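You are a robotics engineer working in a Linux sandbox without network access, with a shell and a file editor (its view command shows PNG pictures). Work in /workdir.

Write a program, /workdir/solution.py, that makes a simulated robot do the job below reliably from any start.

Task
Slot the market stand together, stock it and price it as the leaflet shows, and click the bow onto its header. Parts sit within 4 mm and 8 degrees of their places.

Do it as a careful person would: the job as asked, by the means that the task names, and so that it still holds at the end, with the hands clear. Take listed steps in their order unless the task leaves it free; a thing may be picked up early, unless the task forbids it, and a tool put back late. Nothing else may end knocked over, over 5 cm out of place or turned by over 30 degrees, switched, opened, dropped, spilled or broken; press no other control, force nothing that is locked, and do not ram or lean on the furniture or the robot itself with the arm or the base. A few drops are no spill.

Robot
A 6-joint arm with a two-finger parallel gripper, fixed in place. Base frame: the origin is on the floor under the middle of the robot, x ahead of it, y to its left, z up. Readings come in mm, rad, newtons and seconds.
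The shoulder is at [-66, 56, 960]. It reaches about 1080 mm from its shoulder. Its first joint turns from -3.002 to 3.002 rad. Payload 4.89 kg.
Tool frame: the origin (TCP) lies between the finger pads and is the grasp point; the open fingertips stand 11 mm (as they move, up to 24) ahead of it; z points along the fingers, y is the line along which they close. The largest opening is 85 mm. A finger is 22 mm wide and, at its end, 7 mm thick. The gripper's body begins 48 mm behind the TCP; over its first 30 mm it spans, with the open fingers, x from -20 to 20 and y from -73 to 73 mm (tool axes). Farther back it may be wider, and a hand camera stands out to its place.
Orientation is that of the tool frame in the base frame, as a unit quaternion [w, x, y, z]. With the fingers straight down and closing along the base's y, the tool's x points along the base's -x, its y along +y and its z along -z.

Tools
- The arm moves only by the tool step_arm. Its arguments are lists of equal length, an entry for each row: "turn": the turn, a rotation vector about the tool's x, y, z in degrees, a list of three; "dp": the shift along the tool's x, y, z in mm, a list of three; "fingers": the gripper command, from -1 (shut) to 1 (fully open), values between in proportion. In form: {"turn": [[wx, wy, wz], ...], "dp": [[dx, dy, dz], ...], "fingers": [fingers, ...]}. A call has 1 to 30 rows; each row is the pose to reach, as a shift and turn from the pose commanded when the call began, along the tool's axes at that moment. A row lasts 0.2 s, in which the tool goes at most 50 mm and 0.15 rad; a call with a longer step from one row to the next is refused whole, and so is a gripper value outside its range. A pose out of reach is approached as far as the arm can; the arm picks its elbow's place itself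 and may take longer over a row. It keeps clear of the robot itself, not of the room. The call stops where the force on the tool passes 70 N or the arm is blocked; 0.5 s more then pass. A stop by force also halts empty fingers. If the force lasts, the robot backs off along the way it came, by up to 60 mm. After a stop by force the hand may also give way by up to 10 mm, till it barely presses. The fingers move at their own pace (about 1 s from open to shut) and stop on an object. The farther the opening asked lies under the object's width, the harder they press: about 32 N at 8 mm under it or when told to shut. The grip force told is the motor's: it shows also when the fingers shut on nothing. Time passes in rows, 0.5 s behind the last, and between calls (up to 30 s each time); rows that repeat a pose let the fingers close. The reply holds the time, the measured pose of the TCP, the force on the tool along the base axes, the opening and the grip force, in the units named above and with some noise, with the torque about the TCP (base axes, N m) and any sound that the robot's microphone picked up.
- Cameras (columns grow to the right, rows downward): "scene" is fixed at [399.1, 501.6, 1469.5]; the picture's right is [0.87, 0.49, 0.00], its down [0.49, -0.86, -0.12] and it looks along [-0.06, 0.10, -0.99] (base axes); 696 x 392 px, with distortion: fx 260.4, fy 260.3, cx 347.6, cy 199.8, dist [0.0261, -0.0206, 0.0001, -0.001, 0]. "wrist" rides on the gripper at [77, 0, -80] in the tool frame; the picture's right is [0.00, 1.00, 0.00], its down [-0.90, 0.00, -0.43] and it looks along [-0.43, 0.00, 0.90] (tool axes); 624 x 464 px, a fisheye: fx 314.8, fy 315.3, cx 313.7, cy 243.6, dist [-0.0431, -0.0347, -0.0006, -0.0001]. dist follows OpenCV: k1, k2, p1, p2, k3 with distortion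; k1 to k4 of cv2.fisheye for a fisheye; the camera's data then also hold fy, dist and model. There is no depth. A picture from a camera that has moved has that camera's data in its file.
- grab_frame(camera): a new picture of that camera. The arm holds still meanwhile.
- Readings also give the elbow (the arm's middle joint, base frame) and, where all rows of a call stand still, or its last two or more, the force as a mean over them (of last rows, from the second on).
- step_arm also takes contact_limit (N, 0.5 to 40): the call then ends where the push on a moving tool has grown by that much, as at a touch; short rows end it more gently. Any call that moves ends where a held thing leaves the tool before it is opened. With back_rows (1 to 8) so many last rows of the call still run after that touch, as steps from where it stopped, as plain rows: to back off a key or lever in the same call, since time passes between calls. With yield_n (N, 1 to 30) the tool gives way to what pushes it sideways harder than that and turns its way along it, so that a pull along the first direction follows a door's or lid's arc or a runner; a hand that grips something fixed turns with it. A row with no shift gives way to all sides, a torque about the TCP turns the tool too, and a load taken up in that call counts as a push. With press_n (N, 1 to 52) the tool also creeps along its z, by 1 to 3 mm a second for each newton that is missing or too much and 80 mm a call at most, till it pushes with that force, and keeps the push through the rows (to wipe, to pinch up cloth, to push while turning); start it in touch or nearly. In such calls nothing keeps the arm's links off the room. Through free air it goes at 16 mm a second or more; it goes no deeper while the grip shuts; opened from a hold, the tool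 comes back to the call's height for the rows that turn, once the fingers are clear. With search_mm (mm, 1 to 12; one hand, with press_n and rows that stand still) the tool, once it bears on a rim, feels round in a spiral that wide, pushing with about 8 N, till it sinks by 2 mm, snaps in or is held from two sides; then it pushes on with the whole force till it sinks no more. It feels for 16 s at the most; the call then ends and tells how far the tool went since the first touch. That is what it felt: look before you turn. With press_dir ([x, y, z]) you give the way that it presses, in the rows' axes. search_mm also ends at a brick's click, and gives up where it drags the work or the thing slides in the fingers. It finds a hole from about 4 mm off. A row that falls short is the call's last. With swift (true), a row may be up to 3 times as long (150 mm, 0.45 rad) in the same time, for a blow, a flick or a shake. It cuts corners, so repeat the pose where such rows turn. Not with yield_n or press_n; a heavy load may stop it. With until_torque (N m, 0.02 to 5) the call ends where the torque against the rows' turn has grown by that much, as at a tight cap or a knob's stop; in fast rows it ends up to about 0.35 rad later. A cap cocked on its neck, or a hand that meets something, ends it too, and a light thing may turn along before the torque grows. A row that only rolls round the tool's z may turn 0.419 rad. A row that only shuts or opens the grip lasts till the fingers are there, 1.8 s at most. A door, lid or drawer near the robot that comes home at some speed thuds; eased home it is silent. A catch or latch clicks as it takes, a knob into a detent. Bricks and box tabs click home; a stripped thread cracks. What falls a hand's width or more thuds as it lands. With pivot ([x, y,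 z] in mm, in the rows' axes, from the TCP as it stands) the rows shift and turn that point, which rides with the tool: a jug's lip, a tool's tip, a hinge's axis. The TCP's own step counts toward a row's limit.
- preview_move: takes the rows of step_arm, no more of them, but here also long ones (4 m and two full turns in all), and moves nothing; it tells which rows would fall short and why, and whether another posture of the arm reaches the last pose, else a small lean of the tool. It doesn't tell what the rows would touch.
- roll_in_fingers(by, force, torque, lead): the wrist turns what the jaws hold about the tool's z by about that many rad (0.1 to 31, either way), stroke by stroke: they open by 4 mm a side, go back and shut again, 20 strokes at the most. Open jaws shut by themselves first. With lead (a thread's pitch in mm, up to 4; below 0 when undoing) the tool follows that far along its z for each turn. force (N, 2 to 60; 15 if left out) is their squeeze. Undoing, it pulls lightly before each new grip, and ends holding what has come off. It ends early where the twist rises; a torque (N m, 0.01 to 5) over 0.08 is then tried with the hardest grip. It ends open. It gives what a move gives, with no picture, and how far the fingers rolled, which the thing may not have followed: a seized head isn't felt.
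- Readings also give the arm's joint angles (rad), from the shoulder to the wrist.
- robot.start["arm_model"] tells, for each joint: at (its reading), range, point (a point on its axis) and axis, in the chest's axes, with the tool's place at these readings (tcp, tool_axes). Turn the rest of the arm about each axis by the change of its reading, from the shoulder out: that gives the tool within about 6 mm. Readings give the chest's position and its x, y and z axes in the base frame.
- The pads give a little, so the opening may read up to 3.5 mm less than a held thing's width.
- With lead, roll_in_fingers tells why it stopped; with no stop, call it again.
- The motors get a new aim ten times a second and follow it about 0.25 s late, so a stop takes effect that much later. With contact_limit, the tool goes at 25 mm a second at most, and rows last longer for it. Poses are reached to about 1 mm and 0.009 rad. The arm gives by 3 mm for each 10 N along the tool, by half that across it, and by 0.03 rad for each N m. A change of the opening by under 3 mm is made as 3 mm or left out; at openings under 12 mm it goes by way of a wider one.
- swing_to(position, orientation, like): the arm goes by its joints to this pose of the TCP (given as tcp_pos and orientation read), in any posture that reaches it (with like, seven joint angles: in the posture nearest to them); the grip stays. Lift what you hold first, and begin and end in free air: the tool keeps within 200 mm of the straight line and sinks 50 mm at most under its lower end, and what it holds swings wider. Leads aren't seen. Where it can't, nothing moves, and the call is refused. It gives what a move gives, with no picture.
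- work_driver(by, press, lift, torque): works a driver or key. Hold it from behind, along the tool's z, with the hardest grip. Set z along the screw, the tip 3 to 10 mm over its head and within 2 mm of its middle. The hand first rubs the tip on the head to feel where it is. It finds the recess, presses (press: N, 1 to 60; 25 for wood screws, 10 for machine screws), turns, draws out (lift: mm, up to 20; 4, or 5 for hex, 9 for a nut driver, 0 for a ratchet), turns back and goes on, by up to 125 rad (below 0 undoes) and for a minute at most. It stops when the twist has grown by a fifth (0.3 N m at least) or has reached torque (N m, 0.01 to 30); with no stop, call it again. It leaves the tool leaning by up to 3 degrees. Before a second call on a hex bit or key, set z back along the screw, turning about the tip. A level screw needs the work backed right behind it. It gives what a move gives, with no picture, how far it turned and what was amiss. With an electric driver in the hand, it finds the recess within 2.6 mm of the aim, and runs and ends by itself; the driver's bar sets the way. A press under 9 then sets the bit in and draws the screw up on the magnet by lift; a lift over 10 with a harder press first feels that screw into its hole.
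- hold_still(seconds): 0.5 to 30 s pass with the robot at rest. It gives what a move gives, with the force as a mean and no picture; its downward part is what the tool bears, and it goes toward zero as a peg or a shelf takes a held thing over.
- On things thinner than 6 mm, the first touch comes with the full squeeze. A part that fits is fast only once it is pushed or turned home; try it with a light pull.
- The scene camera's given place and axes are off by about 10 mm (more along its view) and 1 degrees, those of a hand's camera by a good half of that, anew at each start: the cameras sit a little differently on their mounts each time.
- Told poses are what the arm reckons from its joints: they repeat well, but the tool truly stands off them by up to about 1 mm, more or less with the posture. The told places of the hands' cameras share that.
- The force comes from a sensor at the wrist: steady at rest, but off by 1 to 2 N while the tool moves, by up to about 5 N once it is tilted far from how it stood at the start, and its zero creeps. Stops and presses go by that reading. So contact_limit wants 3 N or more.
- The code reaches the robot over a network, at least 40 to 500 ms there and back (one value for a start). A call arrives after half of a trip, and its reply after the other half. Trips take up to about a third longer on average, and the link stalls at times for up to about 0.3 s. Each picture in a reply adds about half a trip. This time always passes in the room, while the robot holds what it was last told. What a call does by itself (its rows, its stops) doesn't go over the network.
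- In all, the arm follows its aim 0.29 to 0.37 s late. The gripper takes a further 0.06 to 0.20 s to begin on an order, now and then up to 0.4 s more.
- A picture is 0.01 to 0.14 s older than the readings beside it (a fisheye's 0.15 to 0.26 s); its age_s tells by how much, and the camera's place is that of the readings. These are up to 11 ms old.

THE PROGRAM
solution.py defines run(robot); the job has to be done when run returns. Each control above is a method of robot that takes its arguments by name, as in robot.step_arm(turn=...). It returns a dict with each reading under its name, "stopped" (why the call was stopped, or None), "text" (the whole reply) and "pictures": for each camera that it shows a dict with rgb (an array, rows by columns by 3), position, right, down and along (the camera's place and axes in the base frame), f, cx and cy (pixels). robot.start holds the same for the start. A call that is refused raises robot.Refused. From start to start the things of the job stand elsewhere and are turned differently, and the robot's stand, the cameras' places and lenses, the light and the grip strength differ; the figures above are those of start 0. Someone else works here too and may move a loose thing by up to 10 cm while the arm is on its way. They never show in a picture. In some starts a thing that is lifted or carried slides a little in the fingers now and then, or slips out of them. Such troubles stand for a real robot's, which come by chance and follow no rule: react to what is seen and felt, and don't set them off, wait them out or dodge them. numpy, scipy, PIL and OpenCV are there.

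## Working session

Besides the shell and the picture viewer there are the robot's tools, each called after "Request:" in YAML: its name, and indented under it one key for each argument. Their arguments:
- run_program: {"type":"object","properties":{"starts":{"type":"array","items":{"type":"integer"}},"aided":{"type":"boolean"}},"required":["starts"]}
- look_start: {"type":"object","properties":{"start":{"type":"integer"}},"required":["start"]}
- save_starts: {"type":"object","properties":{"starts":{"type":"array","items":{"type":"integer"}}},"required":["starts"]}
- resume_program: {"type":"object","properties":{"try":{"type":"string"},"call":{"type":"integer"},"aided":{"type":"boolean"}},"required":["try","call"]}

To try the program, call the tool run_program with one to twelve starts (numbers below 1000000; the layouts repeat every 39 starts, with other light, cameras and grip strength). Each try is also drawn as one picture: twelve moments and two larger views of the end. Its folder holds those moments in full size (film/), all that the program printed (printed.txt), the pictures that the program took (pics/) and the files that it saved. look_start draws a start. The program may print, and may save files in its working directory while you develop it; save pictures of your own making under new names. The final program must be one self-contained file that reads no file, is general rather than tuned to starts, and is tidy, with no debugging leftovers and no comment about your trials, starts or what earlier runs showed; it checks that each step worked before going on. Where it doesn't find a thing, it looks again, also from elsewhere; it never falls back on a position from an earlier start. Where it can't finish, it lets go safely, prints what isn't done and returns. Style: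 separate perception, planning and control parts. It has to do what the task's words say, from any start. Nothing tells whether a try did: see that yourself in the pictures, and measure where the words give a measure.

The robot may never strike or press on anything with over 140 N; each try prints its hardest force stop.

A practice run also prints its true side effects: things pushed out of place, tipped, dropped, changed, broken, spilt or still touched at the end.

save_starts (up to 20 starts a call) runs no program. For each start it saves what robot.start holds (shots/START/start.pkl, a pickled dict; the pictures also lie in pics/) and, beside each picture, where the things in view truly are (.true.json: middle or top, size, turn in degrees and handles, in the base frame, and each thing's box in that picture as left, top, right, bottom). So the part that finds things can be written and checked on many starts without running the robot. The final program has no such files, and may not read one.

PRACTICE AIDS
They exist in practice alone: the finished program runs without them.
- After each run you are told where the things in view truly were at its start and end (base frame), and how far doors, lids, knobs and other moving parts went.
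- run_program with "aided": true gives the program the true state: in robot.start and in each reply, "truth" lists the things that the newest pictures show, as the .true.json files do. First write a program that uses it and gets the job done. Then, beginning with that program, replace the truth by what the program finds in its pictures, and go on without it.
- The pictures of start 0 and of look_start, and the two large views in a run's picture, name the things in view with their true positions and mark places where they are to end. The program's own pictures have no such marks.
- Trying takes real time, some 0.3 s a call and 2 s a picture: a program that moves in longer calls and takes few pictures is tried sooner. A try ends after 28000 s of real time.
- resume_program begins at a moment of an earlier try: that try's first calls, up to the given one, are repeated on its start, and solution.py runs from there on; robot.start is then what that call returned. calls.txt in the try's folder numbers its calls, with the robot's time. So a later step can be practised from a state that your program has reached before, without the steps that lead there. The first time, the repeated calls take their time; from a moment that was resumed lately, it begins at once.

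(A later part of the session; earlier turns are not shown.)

```bash
cd /workdir && cat dev/e2.py dev/lib0.py dev/lib1.py dev/tv.py dev/lay.py dev/dims.py dev/carve.py dev/mont.py dev/e4.py dev/cal0.py
```

```text
def tip(w): return math.sqrt(57.1**2-(w/2-5.2)**2)-32.7
def pick(a,p,R,wo,up,name,lift=25,R2=None):
    a.move(p+Z*up,R,w=wo); a.grab(name+'_pre'); a.move(p+Z*20,R); a.move(p,R,contact_limit=4,step=5)
    if a.last['stopped']: a.show(name+' down!',H)
    a.grip(0); w=a.last['grip_width']
    if R2 is not None: a.move(p,R2)
    a.move(a.cp+Z*lift,step=8); a.grab(name+'_held'); print(name,'w',w,a.last['grip_width'],a.last['finger_force'])
def place(a,p,R,name,wo,up=25,force=6,out=80):
    a.move(p+Z*up,R); a.grab(name+'_above'); a.move(p-Z*6,R,contact_limit=force,step=4); a.show(name+' in %.1f'%(a.p[2]-p[2]),B)
    if name[:2] in('si','sh') and abs(a.p[2]-p[2])<3: a.move(a.cp-Z*12,contact_limit=18,step=4); a.show(name+' firm %.1f'%(a.p[2]-p[2]),B)
    a.grip(wo); a.move(a.cp+Z*out); a.grab(name+'_after')
def wiggle(a,axis,amp,force,n=1):
    p,R=a.cp.copy(),a.cR
    offs=[0,.5,1,.5,0,-.5,-1,-.5]*n+[0]
    a.rows([(p+axis*amp*o,R) for o in offs],press_n=force,press_dir=(R.T@-Z).tolist())
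def cross(a,q,R,name,up,notch,out=50):
    a.move(q+Z*up,R); a.grab(name+'_above'); probes=[0.9,-0.9,1.8,-1.8,2.7,-2.7]
    for k in range(8):
        a.move([a.cp[0],a.cp[1],q[2]-4],R,contact_limit=3,step=4); h=a.p[2]-q[2]; a.show(name+' down %.1f'%h,B)
        if h<1.5: break
        if h>notch+1.5: wiggle(a,V,2.5,3); a.show(' wig %.1f'%(a.p[2]-q[2]),B)
        else: a.move(a.cp+Z*3); a.move(q+Z*(h+3)+U*probes.pop(0),R)
    if h<1.5: a.move(a.cp-Z*12,contact_limit=18,step=4); a.show(name+' firm %.1f'%(a.p[2]-q[2]),B)
    a.grip(16); a.move(a.cp+Z*out); a.grab(name+'_after')
def over(a,p,R,z):
    a.move([a.cp[0],a.cp[1],z]); a.move([p[0],p[1],z],R)
def sides(a):
    R=yawR(0); a.move([a.p[0],a.p[1],1100])
    for k,(u0,u1) in enumerate(((-128.5,-112),(-92,112))):
        p=PH(u0,-171.5,856); over(a,p,R,1050); pick(a,p,R,20,60,'side%d'%k)
        q=PB(u1,-0.5,855+8.5); over(a,q-Z*8.5,R,1010); place(a,q-Z*8.5,R,'side%d'%k,20,up=20,out=150)
def rest(a):
    R=yawR(-90)
    if 1:
        p=PH(-9,-31,806.5); over(a,p,R,1050); pick(a,p,rot(U,7)@R,14,70,'strip')
        q=PB(-9,-105,782+38); over(a,q,R,1030) ; cross(a,q,R,'strip',35,8)
    for k,c in enumerate(([251,930],[192,869],[133,808])):
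        RT=rot(V,25 if k==0 else 0)@R; R1=rot(Z,0.8)@RT
        p=np.array(c+[797.]); R2=rot(U,3)@R1 if k==0 else R1
        if k==0: p=p-V*.7+Z*4
        if a.cp[2]>1000 or k: over(a,PB(-300,-50,0),R1,1030)
        a.move(PB(-300,-50,900),R1); pick(a,p,R2,66,50,'shelf%d'%k,R2=R1 if k==0 else None)
        q=PB(0,-64.6+61.7*k,810+35*k+21+4*(k==0)); a.move(a.cp+Z*10); a.move(PB(-300,-50,880),RT); over(a,q-V*40,RT,1040); place(a,q,RT,'shelf%d'%k,66,up=20)
    R=yawR(50)
    for k,(v,h,order) in enumerate(((-215,14,(1,2,0)),(-149,28,(2,0,1)),(-83,32,(0,1,2)))):
        for j,i in enumerate(order):
            p=PH(-40+62*i,v,768+h+tip(40)); over(a,p,R,1050 if k else 1000); pick(a,p,R,52,70,'good%d%d'%(k,j))
            q=PB(-78.7+52.5*j,-64.6+61.7*k,824+35*k-10+h+tip(40)); over(a,PB(200,-100,0),R,1000); over(a,q,R,1020); place(a,q,R,'good%d%d'%(k,j),46,up=15,out=70)
    R=yawR(-90)
    for k,u in enumerate((11.6,69,-46)):
        p=PH(u,-272,816-14+tip(2)); over(a,p,R,1040); pick(a,p,R,14,70,'card%d'%k)
        q=PB(78.5,-64.6+61.7*k-8,824+35*k-10+34+tip(2)); over(a,PB(200,-100,0),R,1020); over(a,q,R,1020); place(a,q,R,'card%d'%k,14,up=15,out=70,force=3)
def top(a):
    R=yawR(-90,0); R=rot(V,20)@R
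    p=PH(-60,0,818)-R[:,2]*12; over(a,p-V*50,R,1060); pick(a,p,R,16,50,'header')
    q=PB(-60,102.6,1011.5)-R[:,2]*12; a.move(a.cp-V*60+Z*50); over(a,q-V*20,R,1120-20); cross(a,q,R,'header',41,12,40)
    R1=rot(Z,90)@R
    p=PH(124,-251,768+52)-R1[:,2]*12; a.move(a.cp-V*150+Z*20); over(a,p,R1,1100); pick(a,p,R1,50,70,'bow')
    q=PB(-1.5,102.6,1005.5+52)-R[:,2]*12; over(a,q-V*100,R,1120); a.move(q+Z*25); a.grab('bow_above')
    for f in (4,8,14,24):
        a.move(q-Z*15,R,contact_limit=f,step=3); a.show('bow %.1f'%(a.p[2]-q[2]),B)
    a.grab('bow_in')
    a.grip(50); a.move(a.cp+Z*50); a.move(PB(0,-150,1120))
    p,R=a.cam_pose(PB(0,-250,1080),PB(0,20,900)); a.move(p,R); a.grab('end')
def run(robot):
    a=Arm(robot)
    if robot.start['time']<1: sides(a)
    rest(a); top(a)
import numpy as np, cv2, pickle, json, math
from scipy.spatial.transform import Rotation as Rot
U=np.array([1,-1,0])/2**.5; V=np.array([1,1,0])/2**.5; Z=np.array([0,0,1.])
def quat_R(q): return Rot.from_quat([q[1],q[2],q[3],q[0]]).as_matrix()
def R_quat(R):
    q=Rot.from_matrix(R).as_quat(); return [float(q[3]),float(q[0]),float(q[1]),float(q[2])]
def unit(v): v=np.asarray(v,float); return v/np.linalg.norm(v)
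def frame(z,x):
    z=unit(z); x=unit(np.asarray(x,float)-z*(np.asarray(x,float)@z)); return np.column_stack([x,np.cross(z,x),z])
CAMP=np.array([77,0,-80.]); CAMR=np.column_stack([[0,1,0],unit([-0.903,0,-0.4296]),unit([-0.4296,0,0.903])])
class Arm:
    def __init__(s,robot):
        s.r=robot; s.last=robot.start; s.sync(); s.f=1.0; s.n=0
    def sync(s):
        s.p=np.array(s.last['tcp_pos'],float); s.R=quat_R(s.last['orientation'])
    def rows(s,poses,f=None,**kw):
        if f is None: f=s.f
        turn=[np.degrees(Rot.from_matrix(s.R.T@R).as_rotvec()).tolist() for p,R in poses]
        dp=[(s.R.T@(p-s.p)).tolist() for p,R in poses]
        s.last=s.r.step_arm(turn=turn,dp=dp,fingers=[f]*len(poses),**kw); s.f=f
        if s.last['stopped']:
            print('STOP',s.last['stopped']); s.sync()
        else:
            s.p,s.R=np.array(poses[-1][0],float),poses[-1][1]
            if np.linalg.norm(s.p-s.last['tcp_pos'])>15:
                print('SHORT',s.p,s.last['text']); raise RuntimeError('short')
        return s.last
    def move(s,p,R=None,f=None,step=45,**kw):
        if R is None: R=s.R
        p=np.array(p,float); rv=Rot.from_matrix(s.R.T@R).as_rotvec()
        n=max(1,math.ceil(np.linalg.norm(p-s.p)/step),math.ceil(np.linalg.norm(rv)/0.14))
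        poses=[(s.p+(p-s.p)*k/n,s.R@Rot.from_rotvec(rv*k/n).as_matrix()) for k in range(1,n+1)]
        for i in range(0,n,30):
            r=s.rows(poses[i:i+30],f,**kw)
            if r['stopped']: break
        return r
    def cam_pose(s,eye,target,up=-Z):
        a=unit(np.array(target)-eye); d=unit(-up+a*(up@a)); C=np.column_stack([np.cross(d,a),d,a])
        R=C@CAMR.T
        return eye-R@CAMP,R
    def grab(s,name,cam='wrist'):
        r=s.r.grab_frame(camera=cam); pickle.dump(r,open(name+'.pkl','wb'))
        cv2.imwrite(name+'.png',r['pictures'][cam]['rgb'][:,:,::-1]); return r
def truth(r,name): return [t for t in r['truth'] if name in t['name']] if isinstance(r['truth'],list) else [t for t in r['truth']['things'] if name in t['name']]
def ik(p,R):
    """returns (slack mm, joints)"""
    z=R[:,2]; W=np.asarray(p)-242.1*z-np.array([60,0,960.])
    j1=math.atan2(W[1],W[0])-math.asin(min(1,134/np.hypot(W[0],W[1])))
    e=np.array([math.cos(j1),math.sin(j1),0]); l=np.array([-e[1],e[0],0])
    j6=math.acos(np.clip(z@l,-1,1)); pit=math.atan2(-z@e,-z[2])
    d=e*math.cos(pit)-Z*math.sin(pit); Q=W-100*d; r,h=Q@e,Q[2]; D=math.hypot(r,h)
    j4=math.acos(np.clip((D*D-425**2-392**2)/(2*425*392),-1,1)); j2=math.atan2(r,h)-math.atan2(392*math.sin(j4),425+392*math.cos(j4))
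    j7=math.atan2(np.cross(-d,R[:,0])@z,-d@R[:,0])
    return 816.8-D,np.array([j1,j2,0,j4,j2+j4-pit,j6,j7])
def yawR(deg,tilt=0):
    x=Rot.from_rotvec(Z*np.radians(deg)).apply(-V)
    return frame(-Z,x)@Rot.from_rotvec([0,np.radians(tilt),0]).as_matrix()
import re
class Arm:
    def __init__(s,robot):
        s.r=robot; s.take(robot.start); s.w=s.last['grip_width']; s.cp,s.cR=s.p,s.R
    def take(s,r):
        s.last=r; s.p=np.array(r['tcp_pos'],float); s.R=quat_R(r['orientation']); return r
    def rows(s,poses,w=None,**kw):
        if w is not None: s.w=w
        turn=[np.degrees(Rot.from_matrix(s.cR.T@R).as_rotvec()).tolist() for p,R in poses]
        dp=[(s.cR.T@(p-s.cp)).tolist() for p,R in poses]
        r=s.take(s.r.step_arm(turn=turn,dp=dp,fingers=[float(np.clip(s.w/42.5-1,-1,1))]*len(poses),**kw))
        for l in r['text'].split('\n'):
            if not re.match('time|tcp_pos|orient|wrist_force|moment|grip_w|finger_f|joint|elbow|chest|mean f',l) and 'changed by as much' not in l: print('!!',r['time'],l[:200])
        if 'out of reach' in r['text']: print(r['text']); raise RuntimeError('short')
        if r['stopped'] or 'press_n' in kw: s.cp,s.cR=s.p,s.R
        else:
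            p,R=poses[-1]; s.cp=p+0.2*(s.p-p); s.cR=R@Rot.from_rotvec(0.2*Rot.from_matrix(R.T@s.R).as_rotvec()).as_matrix()
        return r
    def move(s,p,R=None,w=None,step=45,**kw):
        if R is None: R=s.cR
        p=np.array(p,float)
        while True:
            rv=Rot.from_matrix(s.cR.T@R).as_rotvec()
            n=max(1,math.ceil(np.linalg.norm(p-s.cp)/step),math.ceil(np.linalg.norm(rv)/0.14))
            r=s.rows([(s.cp+(p-s.cp)*k/n,s.cR@Rot.from_rotvec(rv*k/n).as_matrix()) for k in range(1,min(n,30)+1)],w,**kw)
            if n<=30 or r['stopped']: return r
    def grip(s,w,n=1,**kw): return s.rows([(s.cp,s.cR)]*n,w,**kw)
    def show(s,tag,o=np.zeros(3)):
        r=s.last; T=np.array([U,V,Z]); np.set_printoptions(suppress=True)
        ex=[l[:150] for l in r['text'].split('\n') if not re.match('time|tcp_pos|orient|wrist_force|moment|grip_w|finger_f|joint|elbow|chest|mean f',l)]
        ex=['CONTACT' if 'changed by as much' in l else l for l in ex]
        print(tag,'p',(T@(s.p-o)).round(1),'F',(T@r.get('mean force',r['wrist_force'])).round(1),'M',(T@r['moment']).round(2),'w',r['grip_width'],r['finger_force'],ex or '')
    def cam_pose(s,eye,target,up=-Z):
        a=unit(np.array(target)-eye); d=unit(-up+a*(up@a)); C=np.column_stack([np.cross(d,a),d,a])
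        R=C@CAMR.T
        return eye-R@CAMP,R
    def grab(s,name,cam='wrist'):
        r=s.r.grab_frame(camera=cam); r['pose']=(s.p,s.R,s.last['grip_width']); pickle.dump(r,open(name+'.pkl','wb')); return r
B=np.array([398,661,0.]); H=np.array([733,564,0.])
def PB(u,v,z): return B+U*u+V*v+Z*z
def PH(u,v,z): return H+U*u+V*v+Z*z
def rot(axis,deg): return Rot.from_rotvec(np.asarray(axis)*np.radians(deg)).as_matrix()
def tr(r,name): return [(t['centre'],t['yaw'],t['tilt']) for t in r['truth'] if name in t['name']]
import sys,pickle,glob,time,os
for f in sorted(glob.glob('/workdir/src/p[1-9].py')): exec(compile(open(f).read(),f,'exec'))
np.set_printoptions(suppress=True,precision=2,linewidth=200)
U=np.array([1,-1,0])/2**.5; V=np.array([1,1,0])/2**.5
CAM_IN_HAND=pose_of(np.column_stack([[0,1,0],unit([-0.903,0,-0.4296]),unit([-0.4296,0,0.903])]),[77,0,-80.])
def loadp(f,cam,w=85):
    r=pickle.load(open(f,'rb')); d=r['pictures']['wrist']
    if 'pose' in r: hand=pose_of(r['pose'][1],r['pose'][0]); w=r['pose'][2]
    else: hand=pose_of(np.column_stack([d['right'],d['down'],d['along']]),d['position'])@inv(CAM_IN_HAND)
    p=Picture(d,cam,hand,w); p.truth=r.get('truth'); p.file=f; p.rgb=d['rgb']; return p
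def draw(p,things,marks=None,s=2,skin=False):
    im=cv2.resize(np.clip(p.image[:,:,::-1]*1.15,0,255).astype(np.uint8),None,fx=s,fy=s,interpolation=cv2.INTER_CUBIC)
    for t in marks or things:
        if t.pose is None: continue
        e=Edges(p,t,things,3)
        sup=(e.weights*np.exp(-.5*(e.offsets/.7)**2)).max(1) if len(e.offsets) else []
        for q,k in zip(e.pixels,sup): cv2.circle(im,tuple(((q+.5)*s*16-8).astype(int)),16,(0,255,0) if k>.4 else (0,0,255),-1,cv2.LINE_AA,4)
    return im[::-1,::-1]
def tpose(t,shape):
    return shift(t['centre'])@turn(Z,t['yaw'])@shift(-shape.middle)
def show(T,ref=np.eye(4)):
    D=inv(ref)@T; return '%s %s'%(D[:3,3].round(2),rotation_between(np.eye(4),D).round(2))
import json,glob,numpy as np
def layout(n):
    seen={}
    for f in glob.glob('/workdir/shots/%d/pics/*.true.json'%n):
        for t in json.load(open(f))['things']: seen[(t['name'],tuple(t['centre']))]=t
    return list(seen.values())
if __name__=='__main__':
    U=np.array([1,-1,0])/2**.5; V=np.array([1,1,0])/2**.5
    names=set()
    for n in range(39):
        L=layout(n); s=''
        for key in ('base','header','strip','stepped','shelf'):
            for t in L:
                if key in t['name']: s+=' %s(%d,%d,%d)'%(key[:2],U@t['centre'],V@t['centre'],t['yaw']+45)
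        g=[round(t['yaw']+45) for t in L if any(k in t['name'] for k in('fizzer','candle','lotion'))]
        print(n,s,g)
        names|={t['name'] for t in L}
    print(names)
exec(open('dev/tv.py').read()); sys.path.insert(0,'dev'); from lay import layout
def world(n):
    L=layout(n); h=[t for t in L if 'header' in t['name']][0]; T=shift(h['centre'][0],h['centre'][1],760)@turn(Z,h['yaw'])@shift(0,-138,0)
    b=[t for t in L if 'base' in t['name']][0]
    W={'base':Thing('base',BASE,None,tpose(b,BASE)),'tray':Thing('tray',TRAY,None,T),'header':Thing('header',HEADER,'pink',T@shift(HEADER_STORE)),'strip':Thing('strip',STRIP,'teal',T@shift(STRIP_STORE))}
    for k,t in enumerate([t for t in L if 'shelf' in t['name']]): W['shelf%d'%k]=Thing('shelf',SHELF,None,tpose(t,SHELF))
    for k,x in enumerate(RACK_X): W['side%d'%k]=Thing('side',SIDE,None,T@shift(x,RACK_Y,8))
    for y,sh,cs in ((-76,FIZZER,'yellow pink blue'),(-10,CANDLE,'orange purple green'),(56,LOTION,'blue pink green')):
        for x,c in zip((-40,22,84),cs.split()): W[c+str(y)]=Thing({FIZZER:'fizzer',CANDLE:'candle',LOTION:'lotion'}[sh],sh,c,T@shift(x,y,8))
    for x,c in zip(HOLDER_X,'blue yellow green'.split()): W['card'+c]=Thing('card',CARD,c,T@shift(x,HOLDER_Y,8))
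    return W
def collect(acc,thing,P,things,reach=4):
    for p in P:
        e=Edges(p,thing,things,reach)
        for s,bp,o,w in zip(e.samples,e.by_pose,e.offsets,e.weights):
            t=s[3:6]
            if abs(t).max()>.9999 and not (thing.shape.walls and abs(t[2])<.5) and not (thing.name=='shelf' and abs(s[0])<50 and abs(s[1])<25 or thing.name=='shelf' and -102<s[0]<-50 and abs(s[1])<25):
                ax=abs(t).argmax(); key=tuple('*' if i==ax else round(float(s[i]),1) for i in range(3)); g=bp[:3].copy(); g[ax]=0
                if thing.shape.walls: r=math.hypot(s[0],s[1]); key=('wall',round(r,1)); g=np.array([bp[:2]@s[:2]/r,0,0])
            else:
                c=np.zeros(2) if thing.name!='shelf' else np.array([WELL_X[np.abs(s[0]-np.array(WELL_X)).argmin()],0])
                r=np.linalg.norm(s[:2]-c); key=('ring',round(r,1),round(s[2],1)) if abs(t[2])<1e-6 else ('dome',)
                g=np.array([bp[:2]@(s[:2]-c)/r,0,bp[2]]) if key[0]=='ring' else np.array([bp[:3]@(s[:3]-[0,0,24])/20,0,bp[2]])
            acc.setdefault(thing.name,{}).setdefault(key,[]).append((g,o,w))
def report(acc,least=.3,names=None):
    for name,d in acc.items():
        if names and name not in names: continue
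        out=[]
        for key,v in d.items():
            if len(v)<25: continue
            g,o,w=(np.array([a[i] for a in v]) for i in range(3))
            st,sup=agree(g*3,o,w,0,np.vstack([np.zeros(3),np.random.randn(30,3)*.6]),(1.5,1,.7,.5,.5,.5))
            s0=(w*np.exp(-.5*(o/.5)**2)).max(1).mean()
            if np.abs(st*3).max()>least or sup.mean()<.3: out.append('%s n%d d%s %.2f>%.2f'%(str(key).replace(' ','').replace("'",'').replace('np.float64',''),len(v),str((st*3).round(1)).replace('  ',' '),s0,sup.mean()))
        print(name,len(d),'; '.join(out))
def white(p,W):
    pts=np.vstack([apply(W[k].pose,[[x,y,14] for x in (-100,-52,0,52,100) for y in(-22,22)]) for k in W if 'shelf' in k])
    w=np.median(p.colours(p.project(pts)[None])[0],0); return w/w.mean()
if __name__=='__main__':
  acc={}
  for n in (31,22,9,28,19,26,27,34,38,29):
    cam=Camera(); P=[loadp('runs/023_start%d/p%03d.pkl'%(n,k),cam) for k in range(3,11)]; W=world(n); A=list(W.values())
    cam.white=white(P[6],W).astype('f4')
    marks=[W[k] for k in W if k[:4] in('base','shel')]
    s=calibrate(cam,P,marks,A); out='%d %.2f %s'%(n,s,show(cam.mount))
    for k,t in W.items():
        sp={'si':(1.5,2,0,0,1,1),'he':(2,2,0,1,0,1),'st':(2,2,0,1,0,1),'ca':(2,2,0,4,0,1),'tr':(2,2,0,0,0,1),'ba':(1,1,0,0,0,.5),'sh':(1,1,0,0,0,.5)}.get(k[:2],(4,4,0,0,0,0))
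        s=fit(t,P,A,sp)
        if s>.45: collect(acc,t,P,A)
        if 0: out+=' %s %.2f'%(k,s)
    print(out)
    print('   ',[(k,(inv(W['tray'].pose)@W[k].pose)[:2,3].round(1).tolist()) for k in ('side0','side1','header','strip','cardblue','cardyellow','cardgreen')]) if 0 else 0
  report(acc,.25,sys.argv[1:])
exec(open('dev/dims.py').read().split("if __name__")[0])
cam=Camera(); cam.mount=np.load('dev/mount16.npy'); T=np.load('dev/tray16.npy'); cam.white=np.array([1.1,1,.9],'f4')
Bw=T@shift(STUB)@turn(Z,90)
P=[loadp('runs/024_start16/p%03d.pkl'%k,cam) for k in range(24)]
def mask(p):
    im=p.image; r,g,b=im[...,0],im[...,1],im[...,2]
    v=(b-g)/(r+20)+.03   # pink: blue exceeds green
    m=(v>0)&(r-g>30); m=cv2.morphologyEx(m.astype('u1'),cv2.MORPH_OPEN,np.ones((2,2)))*0+m
    n,lab=cv2.connectedComponents(m.astype('u1')); c=p.project(apply(Bw,[[x,0,45] for x in range(-25,26,5)]+[[0,0,10]])).round().astype(int)
    ids=set(lab[c[:,1],c[:,0]])-{0}; m=np.isin(lab,list(ids)).astype('u1')
    m=cv2.morphologyEx(m,cv2.MORPH_CLOSE,np.ones((3,3)))
    cs,_=cv2.findContours(m,cv2.RETR_EXTERNAL,cv2.CHAIN_APPROX_NONE); m=cv2.drawContours(0*m,cs,-1,1,-1)
    return m
M=[mask(p) for p in P]
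SD=[cv2.distanceTransform(1-m,cv2.DIST_L2,0)-cv2.distanceTransform(m,cv2.DIST_L2,0) for m in M]
SD=[cv2.GaussianBlur(s-.5*np.sign(s),(0,0),.8) for s in SD]
if __name__=='__main__':
    g=np.stack(np.meshgrid(np.arange(-45,45.1,1),np.arange(-25,25.1,1),np.arange(-2,76,1),indexing='ij'),-1); w=apply(Bw,g.reshape(-1,3))
    D=[]
    for p,s in zip(P,SD):
        q=p.project(w).astype('f4').reshape(g.shape[0],-1,2); D.append(cv2.remap(s,q[...,0],q[...,1],cv2.INTER_LINEAR).ravel()*np.linalg.norm(w-p.pose[:3,3],axis=1)/315)
    D=np.sort(D,0)[-2].reshape(g.shape[:3]); np.save('dev/bowsdf.npy',D); O=D<0
    print(g[O].min(0),g[O].max(0))
    ims=[]
    for ax,fl in ((1,0),(1,1),(0,0),(2,1)):
        A=np.flip(O,ax) if fl else O; d=np.where(A.any(ax),A.argmax(ax),60).T[::-1]
        im=cv2.applyColorMap(np.clip(d*6,0,255).astype('u1'),cv2.COLORMAP_TURBO); im=cv2.resize(im,None,fx=5,fy=5,interpolation=0); ims.append(np.pad(im,((0,400-im.shape[0]),(0,0),(0,0))))
    row=np.hstack(ims); cr=[]
    for k in (0,4,6,9,10,14,19,21):
        c=P[k].project(apply(Bw,[0,0,38])).round().astype(int); im=P[k].rgb[...,::-1].copy(); im=cv2.resize(im,None,fx=2,fy=2); m=cv2.resize(M[k],None,fx=2,fy=2,interpolation=0)
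        im[cv2.dilate(m,np.ones((2,2)))!=m]=(0,255,0); cr.append(np.pad(im,((200,200),(200,200),(0,0)))[2*c[1]:2*c[1]+400,2*c[0]:2*c[0]+400][::-1,::-1])
    cv2.imwrite('view/m.png',np.vstack([row[:,:1600],np.hstack(cr[:4]),np.hstack(cr[4:])]))
import sys,pickle,cv2,numpy as np
fs=sys.argv[2:]; ims=[]
for f in fs:
    im=pickle.load(open(f,'rb'))['pictures']['wrist']['rgb'][::-1,::-1,::-1].copy(); cv2.putText(im,f.split('/')[-1][:-4],(5,15),0,.5,(0,255,0),1); ims.append(im)
n=3 if len(ims)>4 else 2
while len(ims)%n: ims.append(0*ims[0])
cv2.imwrite(sys.argv[1],np.vstack([np.hstack(ims[i:i+n]) for i in range(0,len(ims),n)]))
def run(robot):
    arm = Arm(robot); s = robot.start['pictures']['scene']
    aim = s['position'] + s['along'] * (TABLE - s['position'][2]) / s['along'][2]
    F = facing(aim)
    arm.opening = 85
    def look(T):
        st = arm.follow([T]); arm.settle(); robot.grab_frame(camera='wrist')
        if st: print('stop', st)
    arm.follow([at_height(arm.aim,1150)])
    for b in (18, 0, -18):
        look(view_of(apply(turn(Z, b), aim), 540, 0, 15))
    tr = robot.start['truth']; tr = tr if isinstance(tr, list) else tr['things']
    t = [t for t in tr if 'base' in t['name']][0]
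    B = shift(t['centre'][0], t['centre'][1], TABLE) @ turn(Z, t['yaw'])
    for a in VIEWS: look(view_of(apply(B, a[0]), *a[1:]))
VIEWS=[((340,20,20),400,0,15),((340,0,20),400,-60,10),((0,0,18),380,-80,5),((-40,-20,18),290,0,15),((-40,-20,18),340,70,5),((-310,0,20),330,70,10),((-310,-20,20),330,0,15),((-150,160,50),380,0,50)]
import sys; sys.path.insert(0,'dev')
from vw import *
from scipy.optimize import least_squares
from scipy.spatial.transform import Rotation as Rot
from scipy.ndimage import map_coordinates, gaussian_filter1d
import glob
def corr(c,m):
    c=dict(c); R=np.array([c['right'],c['down'],c['along']]); u,s,vt=np.linalg.svd(R); R=u@vt
    c['position']=c['position']+m[3:]@R
    R=Rot.from_rotvec(m[:3]*1e-2).as_matrix().T@R
    c['right'],c['down'],c['along']=R; return c
def rays(c,px):
    x=(px[...,0]-c['cx'])/c['f']; y=(px[...,1]-c['cy'])/c['fy']; td=np.hypot(x,y); th=td.copy(); d=c['dist']
    for i in range(20):
        t2=th*th; th=td/(1+t2*(d[0]+t2*(d[1]+t2*(d[2]+t2*d[3]))))
    k=np.sin(th)/np.maximum(td,1e-9)
    return np.stack([x*k,y*k,np.cos(th)],-1)@np.array([c['right'],c['down'],c['along']])
if __name__=='__main__':
    fs=sorted(glob.glob('runs/006_start16/b*.pkl')+glob.glob('runs/007_start16/[spw]*.pkl')+glob.glob('runs/005_start16/*.pkl'))
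    C=[load(f) for f in fs]; sift=cv2.SIFT_create(contrastThreshold=0.02,enable_precise_upscale=True); K=[]
    for c in C:
        g=cv2.cvtColor(c['rgb'],cv2.COLOR_RGB2GRAY); m=np.zeros_like(g); cv2.circle(m,(314,244),270,255,-1); m[290:,:240]=0; m[290:,390:]=0; m[425:]=0
        k,d=sift.detectAndCompute(g,m); K.append((np.array([p.pt for p in k]),d))
    M=[]; bf=cv2.BFMatcher()
    def epi(m,i,j,a,b):
        ci,cj=corr(C[i],m),corr(C[j],m); ra,rb=rays(ci,a),rays(cj,b); t=cj['position']-ci['position']
        na,nb=np.cross(t,ra),np.cross(t,rb); return np.sum(na*rb,1)/np.sqrt(np.sum(na*na+nb*nb,1))*315
    for i in range(len(C)):
        for j in range(i):
            mm=[a for a,b in bf.knnMatch(K[i][1],K[j][1],k=2) if a.distance<.65*b.distance]
            if len(mm)<10: continue
            a=K[i][0][[x.queryIdx for x in mm]]; b=K[j][0][[x.trainIdx for x in mm]]
            ok=abs(epi(np.zeros(6),i,j,a,b))<15
            if ok.sum()>8: M.append((i,j,a[ok],b[ok]))
    m=np.zeros(8)
    f=lambda m: np.concatenate([epi(m[:6],i,j,a+m[6:]*0,b+m[6:]*0) for i,j,a,b in M])
    for sc in (3,1,.5): r=least_squares(f,m,loss='cauchy',f_scale=sc); m=r.x; print(m.round(2),np.median(abs(r.fun)),len(r.fun))
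    np.save('dev/m16.npy',m[:6])
```

View /workdir/start0/pics/000_scene.png

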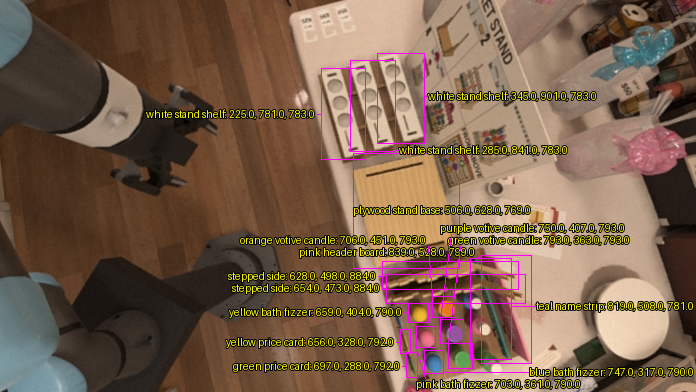

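```bash
cd /workdir && python dev/mont.py view/m.png runs/023_start31/p00{0,1,2,3,4,6}.pkl && python dev/mont.py view/m2.png runs/016_start16/{end,bow_pre,bow_above,header_above,card1_above,shelf0_pre}.pkl; ls runs/016_start16 | head -150 | tr '\n' ' '; cat dev/reach.py; python dev/lay.py
```

```text
bow_above.pkl bow_held.pkl bow_in.pkl bow_pre.pkl calls.txt card0_above.pkl card0_after.pkl card0_held.pkl card0_pre.pkl card1_above.pkl card1_after.pkl card1_held.pkl card1_pre.pkl card2_above.pkl card2_after.pkl card2_held.pkl card2_pre.pkl end.pkl film film.png good00_above.pkl good00_after.pkl good00_held.pkl good00_pre.pkl good01_above.pkl good01_after.pkl good01_held.pkl good01_pre.pkl good02_above.pkl good02_after.pkl good02_held.pkl good02_pre.pkl good10_above.pkl good10_after.pkl good10_held.pkl good10_pre.pkl good11_above.pkl good11_after.pkl good11_held.pkl good11_pre.pkl good12_above.pkl good12_after.pkl good12_held.pkl good12_pre.pkl good20_above.pkl good20_after.pkl good20_held.pkl good20_pre.pkl good21_above.pkl good21_after.pkl good21_held.pkl good21_pre.pkl good22_above.pkl good22_after.pkl good22_held.pkl good22_pre.pkl header_above.pkl header_after.pkl header_held.pkl header_pre.pkl pics printed.txt shelf0_above.pkl shelf0_after.pkl shelf0_held.pkl shelf0_pre.pkl shelf1_above.pkl shelf1_after.pkl shelf1_held.pkl shelf1_pre.pkl shelf2_above.pkl shelf2_after.pkl shelf2_held.pkl shelf2_pre.pkl solution.py exec(open('dev/lib0.py').read())
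def rot(axis,deg): return Rot.from_rotvec(np.asarray(axis)*np.radians(deg)).as_matrix()
def fr(t):
    a=np.radians(t['yaw']); X=np.array([np.cos(a),np.sin(a),0]); return np.array(t['centre'][:2]+[0.]),X,np.cross(Z,X)
def tool(X,Y,phi,lean): return rot(X,lean)@rot(Y,phi)@frame(-Z,X)   # phi>0: points toward -X
for s in range(39):
    t=json.load(open(f'shots/{s}/pics/000_scene.true.json'))['things']
    b,bX,bY=fr([x for x in t if 'base' in x['name']][0]); h,hX,hY=fr([x for x in t if 'header' in x['name']][0])
    def pick(g,phi,lean): R=tool(hX,hY,phi,lean); return ik(h+hX*g+Z*(818+12)-R[:,2]*12,R)[0]
    def place(g,phi,lean): R=tool(bX,bY,phi,lean); return ik(b+bY*103.5+bX*g+Z*(996+3+50)-R[:,2]*12,R)[0]
    def bow(phi,lean): R=tool(bX,bY,phi,lean); return ik(b+bY*103.5+Z*(1024+3+52)-R[:,2]*12,R)[0]
    def bowp(phi): R=tool(hY,-hX,phi,0); return ik(h+hX*124-hY*251+Z*(768+20+52)-R[:,2]*12,R)[0]
    o='%2d b %d h %d |'%(s,b@V,h@V)
    for lp,lq in ((0,0),(5,0),(5,5)):
        m=max((min(pick(g,p,lp),place(g,p,lq)),g,p) for g in range(-80,81,20) for p in range(-30,61,5)); o+=' %4d(g%d,%d)'%m
    o+=' | pick0 %d pick5 %d | place %d %d %d'%(max(pick(g,p,0) for g in (-60,0) for p in range(-45,1,5)),max(pick(g,p,5) for g in (-60,0) for p in range(-45,1,5)),place(0,0,0),place(0,30,0),place(0,55,0))
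    o+=' | bow %d,%d'%max((min(bow(p,0),bowp(p)),p) for p in range(0,76,5))
    print(o)
0  ba(-86,801,-3) he(219,966,0) st(219,938,0) st(91,796,0) st(127,796,0) sh(-393,711,0) sh(-393,796,0) sh(-393,881,0) [0, 0, 0, 0, 0, 0]
1  ba(-190,650,1) he(120,817,0) st(120,787,0) st(-8,646,0) st(28,646,0) sh(-528,565,1) sh(-530,650,1) sh(-531,736,1) [0, 0, 0, 189, 0, 91]
2  ba(-246,691,6) he(67,869,6) st(70,839,6) st(-43,686,6) st(-7,690,6) sh(-544,618,0) sh(-544,702,0) sh(-545,788,0) [6, 6, 6, 6, 6, 6]
3  ba(-69,697,5) he(237,851,1) st(238,822,1) st(111,678,1) st(147,679,1) sh(-388,612,-4) sh(-424,690,-3) sh(-421,774,-3) [1, 1, 1, 1, 1, 1]
4  ba(-252,637,-1) he(70,816,0) st(69,787,0) st(-57,646,0) st(-22,646,0) sh(-557,559,2) sh(-559,644,2) sh(-562,729,2) [0, 0, 0, 0, 0, 0]
5  ba(-236,753,0) he(74,917,5) st(76,888,5) st(-39,736,5) st(-4,739,5) sh(-562,654,-1) sh(-562,740,-1) sh(-560,825,-1) [5, 5, 5, 5, 5, 5]
6  ba(-240,709,0) he(89,870,-2) st(89,841,-2) st(-44,704,-2) st(-8,702,-2) sh(-582,608,-3) sh(-577,693,-3) sh(-572,777,-3) [-2, -2, -2, -2, -2, -2]
7  ba(-252,696,2) he(66,852,3) st(67,824,3) st(-53,676,3) st(-17,678,3) sh(-574,610,2) sh(-577,695,2) sh(-581,779,2) [3, 3, 3, 3, 3, 3]
8  ba(-132,790,2) he(179,968,-1) st(178,939,-1) st(48,801,-1) st(84,800,-1) sh(-449,708,-3) sh(-446,793,-3) sh(-442,878,-3) [-1, -1, -1, -1, -1, -1]
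9  ba(-277,688,-1) he(24,865,3) st(25,835,3) st(-94,688,3) st(-59,690,3) sh(-580,613,2) sh(-620,679,2) sh(-585,783,2) [3, 3, 3, 3, 3, 3]
10  ba(-91,787,-2) he(219,967,0) st(219,938,0) st(91,796,0) st(127,796,0) sh(-436,705,5) [0, 0, 0, 0, 0, 99, 0, 0]
11  ba(-239,760,0) he(94,902,-1) st(94,873,-1) st(-36,735,-1) st(-1,733,-1) sh(-545,668,0) sh(-519,758,184) sh(-545,837,0) [-1, -1, -1, -1, -1, -1]
12  ba(-190,709,0) he(122,864,4) st(124,835,4) st(6,685,4) st(42,688,4) sh(-494,618,0) sh(-494,702,0) sh(-494,787,0) [4, 4, 4, 4, 4, 4]
13  ba(-172,741,3) he(130,922,1) st(130,893,1) st(5,748,1) st(41,749,1) sh(-543,655,-3) sh(-539,740,-3) sh(-535,825,-3) [1, 1, 1, 1, 1, 1]
14  ba(-183,748,0) he(125,919,-2) st(124,890,-2) st(-7,753,-2) st(28,752,-2) sh(-494,667,0) sh(-494,752,0) sh(-494,838,0) [-2, -2, -2, -2, -2, -2]
15  ba(-140,809,0) he(169,967,0) st(169,937,0) st(41,796,0) st(77,796,0) sh(-448,705,-4) sh(-419,789,1) sh(-437,874,-4) [0, 0, 0, 120, 0, 0]
16  ba(-185,748,0) he(119,917,0) st(120,888,0) st(-8,746,0) st(28,746,0) sh(-477,665,1) sh(-478,750,1) sh(-480,835,1) [0, 0, 0, 0, 0, 0]
17  ba(-88,655,2) he(228,809,-1) st(226,781,-1) st(95,642,-1) st(131,642,-1) sh(-395,567,0) sh(-395,652,0) sh(-395,737,0) [-1, -1, -1, -1, -1, -1]
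18  ba(-136,748,0) he(168,921,0) st(169,892,0) st(41,750,0) st(77,750,0) sh(-444,668,0) sh(-444,753,0) sh(-444,837,0) [0, 0, 0, 0, 0, 0]
19  ba(-130,791,-2) he(192,964,-3) st(190,934,-3) st(55,800,-3) st(91,798,-3) sh(-458,705,-1) sh(-456,789,-1) sh(-454,874,-1) [-3, -3, -3, 175, -3, -3]
20  ba(-89,809,0) he(221,952,3) st(222,924,3) st(102,775,3) st(138,777,3) sh(-436,708,1) sh(-438,793,1) sh(-441,878,1) [3, 3, 3, 3, 3, 3]
21  ba(-101,702,1) he(220,861,1) st(220,831,1) st(94,689,1) st(130,689,1) sh(-394,618,0) sh(-394,702,0) sh(-395,788,0) [1, 1, 1, 1, 1, 1]
22  ba(-250,654,1) he(70,816,0) st(70,788,0) st(-57,646,0) st(-21,647,0) sh(-591,562,171) sh(-551,643,-3) sh(-548,729,-3) [0, 0, 0, 0, 0, 0]
23  ba(-140,787,4) he(169,967,0) st(169,937,0) st(41,796,0) st(77,796,0) sh(-489,717,0) sh(-487,801,0) sh(-487,886,0) [0, 0, 0, 0, 0, 0]
24  ba(-275,694,6) he(41,871,0) st(41,842,0) st(-86,700,0) st(-50,700,0) sh(-595,618,0) sh(-595,702,0) sh(-595,787,0) [0, 0, 0, 0, 0, 0]
25  ba(-289,709,0) he(19,866,0) st(20,837,0) st(-108,696,0) st(-71,696,0) sh(-595,618,0) sh(-595,702,0) sh(-560,775,0) [0, 196, 0, 0, 0, 0]
26  ba(-96,700,-2) he(220,866,0) st(219,837,0) st(92,696,0) st(127,696,0) sh(-446,613,-1) sh(-445,698,-1) sh(-443,784,-1) [0, 0, 0, -12, 0, 0]
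27  ba(-137,808,0) he(179,957,-2) st(177,928,-2) st(44,792,-2) st(79,791,-2) sh(-446,717,0) sh(-446,802,0) sh(-445,888,0) [-2, -2, -84, -2, -2, -2]
28  ba(-226,696,5) he(79,873,0) st(79,844,0) st(-48,702,0) st(-12,702,0) sh(-533,588,172) sh(-504,713,2) sh(-545,788,0) [0, 0, 0, 0, 0, 0]
29  ba(-299,708,-1) he(43,857,-5) st(41,828,-5) st(-98,698,-5) st(-63,695,-5) sh(-592,605,5) sh(-599,690,5) sh(-605,774,5) [-5, -5, -5, -5, -5, -5]
30  ba(-188,805,1) he(132,971,-5) st(130,943,-5) st(-9,812,-5) st(26,808,-5) sh(-479,704,2) sh(-482,789,2) sh(-485,873,2) [-5, -5, -5, -5, -5, -5]
31  ba(-117,838,-1) he(183,1017,0) st(183,987,0) st(55,846,0) st(91,845,0) sh(-451,738,179) sh(-420,840,-1) sh(-418,924,-1) [0, 0, 0, 0, 0, 0]
32  ba(-103,749,1) he(219,917,0) st(219,888,0) st(91,746,0) st(127,746,0) sh(-436,642,188) sh(-395,753,0) sh(-395,837,0) [0, 0, 0, 0, 0, 0]
33  ba(-145,801,-3) he(169,967,0) st(169,937,0) st(41,796,0) st(77,796,0) sh(-444,717,0) sh(-444,802,0) sh(-445,888,0) [0, 0, 0, 0, 0, 0]
34  ba(-140,709,0) he(176,854,0) st(175,825,0) st(46,685,0) st(82,685,0) sh(-410,592,190) sh(-445,702,0) sh(-444,788,0) [0, 0, 0, 0, 0, 0]
35  ba(-135,757,-1) he(183,902,2) st(183,873,2) st(60,729,2) st(96,729,2) sh(-421,623,3) sh(-436,740,-3) sh(-432,825,-3) [2, 2, 2, 2, 2, 2]
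36  ba(-190,659,0) he(133,818,-4) st(132,789,-4) st(-4,656,-4) st(31,654,-4) sh(-494,568,0) sh(-494,653,0) sh(-494,738,0) [-4, -4, 99, -4, -4, -4]
37  ba(-289,690,-5) he(31,860,-3) st(30,832,-3) st(-103,696,-3) st(-68,695,-3) sh(-594,608,2) sh(-597,693,2) sh(-601,779,2) [-3, -3, -3, -96, -3, -3]
38  ba(-133,801,3) he(186,970,0) st(185,941,0) st(57,799,0) st(94,799,0) sh(-447,709,0) sh(-446,794,0) sh(-477,878,180) [0, 0, 0, 0, -85, 0]
{'pink mini lotion', 'plywood stand base', 'yellow bath fizzer', 'green price card', 'green votive candle', 'teal name strip', 'purple votive candle', 'pink header board', 'yellow price card', 'orange votive candle', 'pink bath fizzer', 'white stand shelf', 'blue mini lotion', 'blue bath fizzer', 'stepped side'}
```

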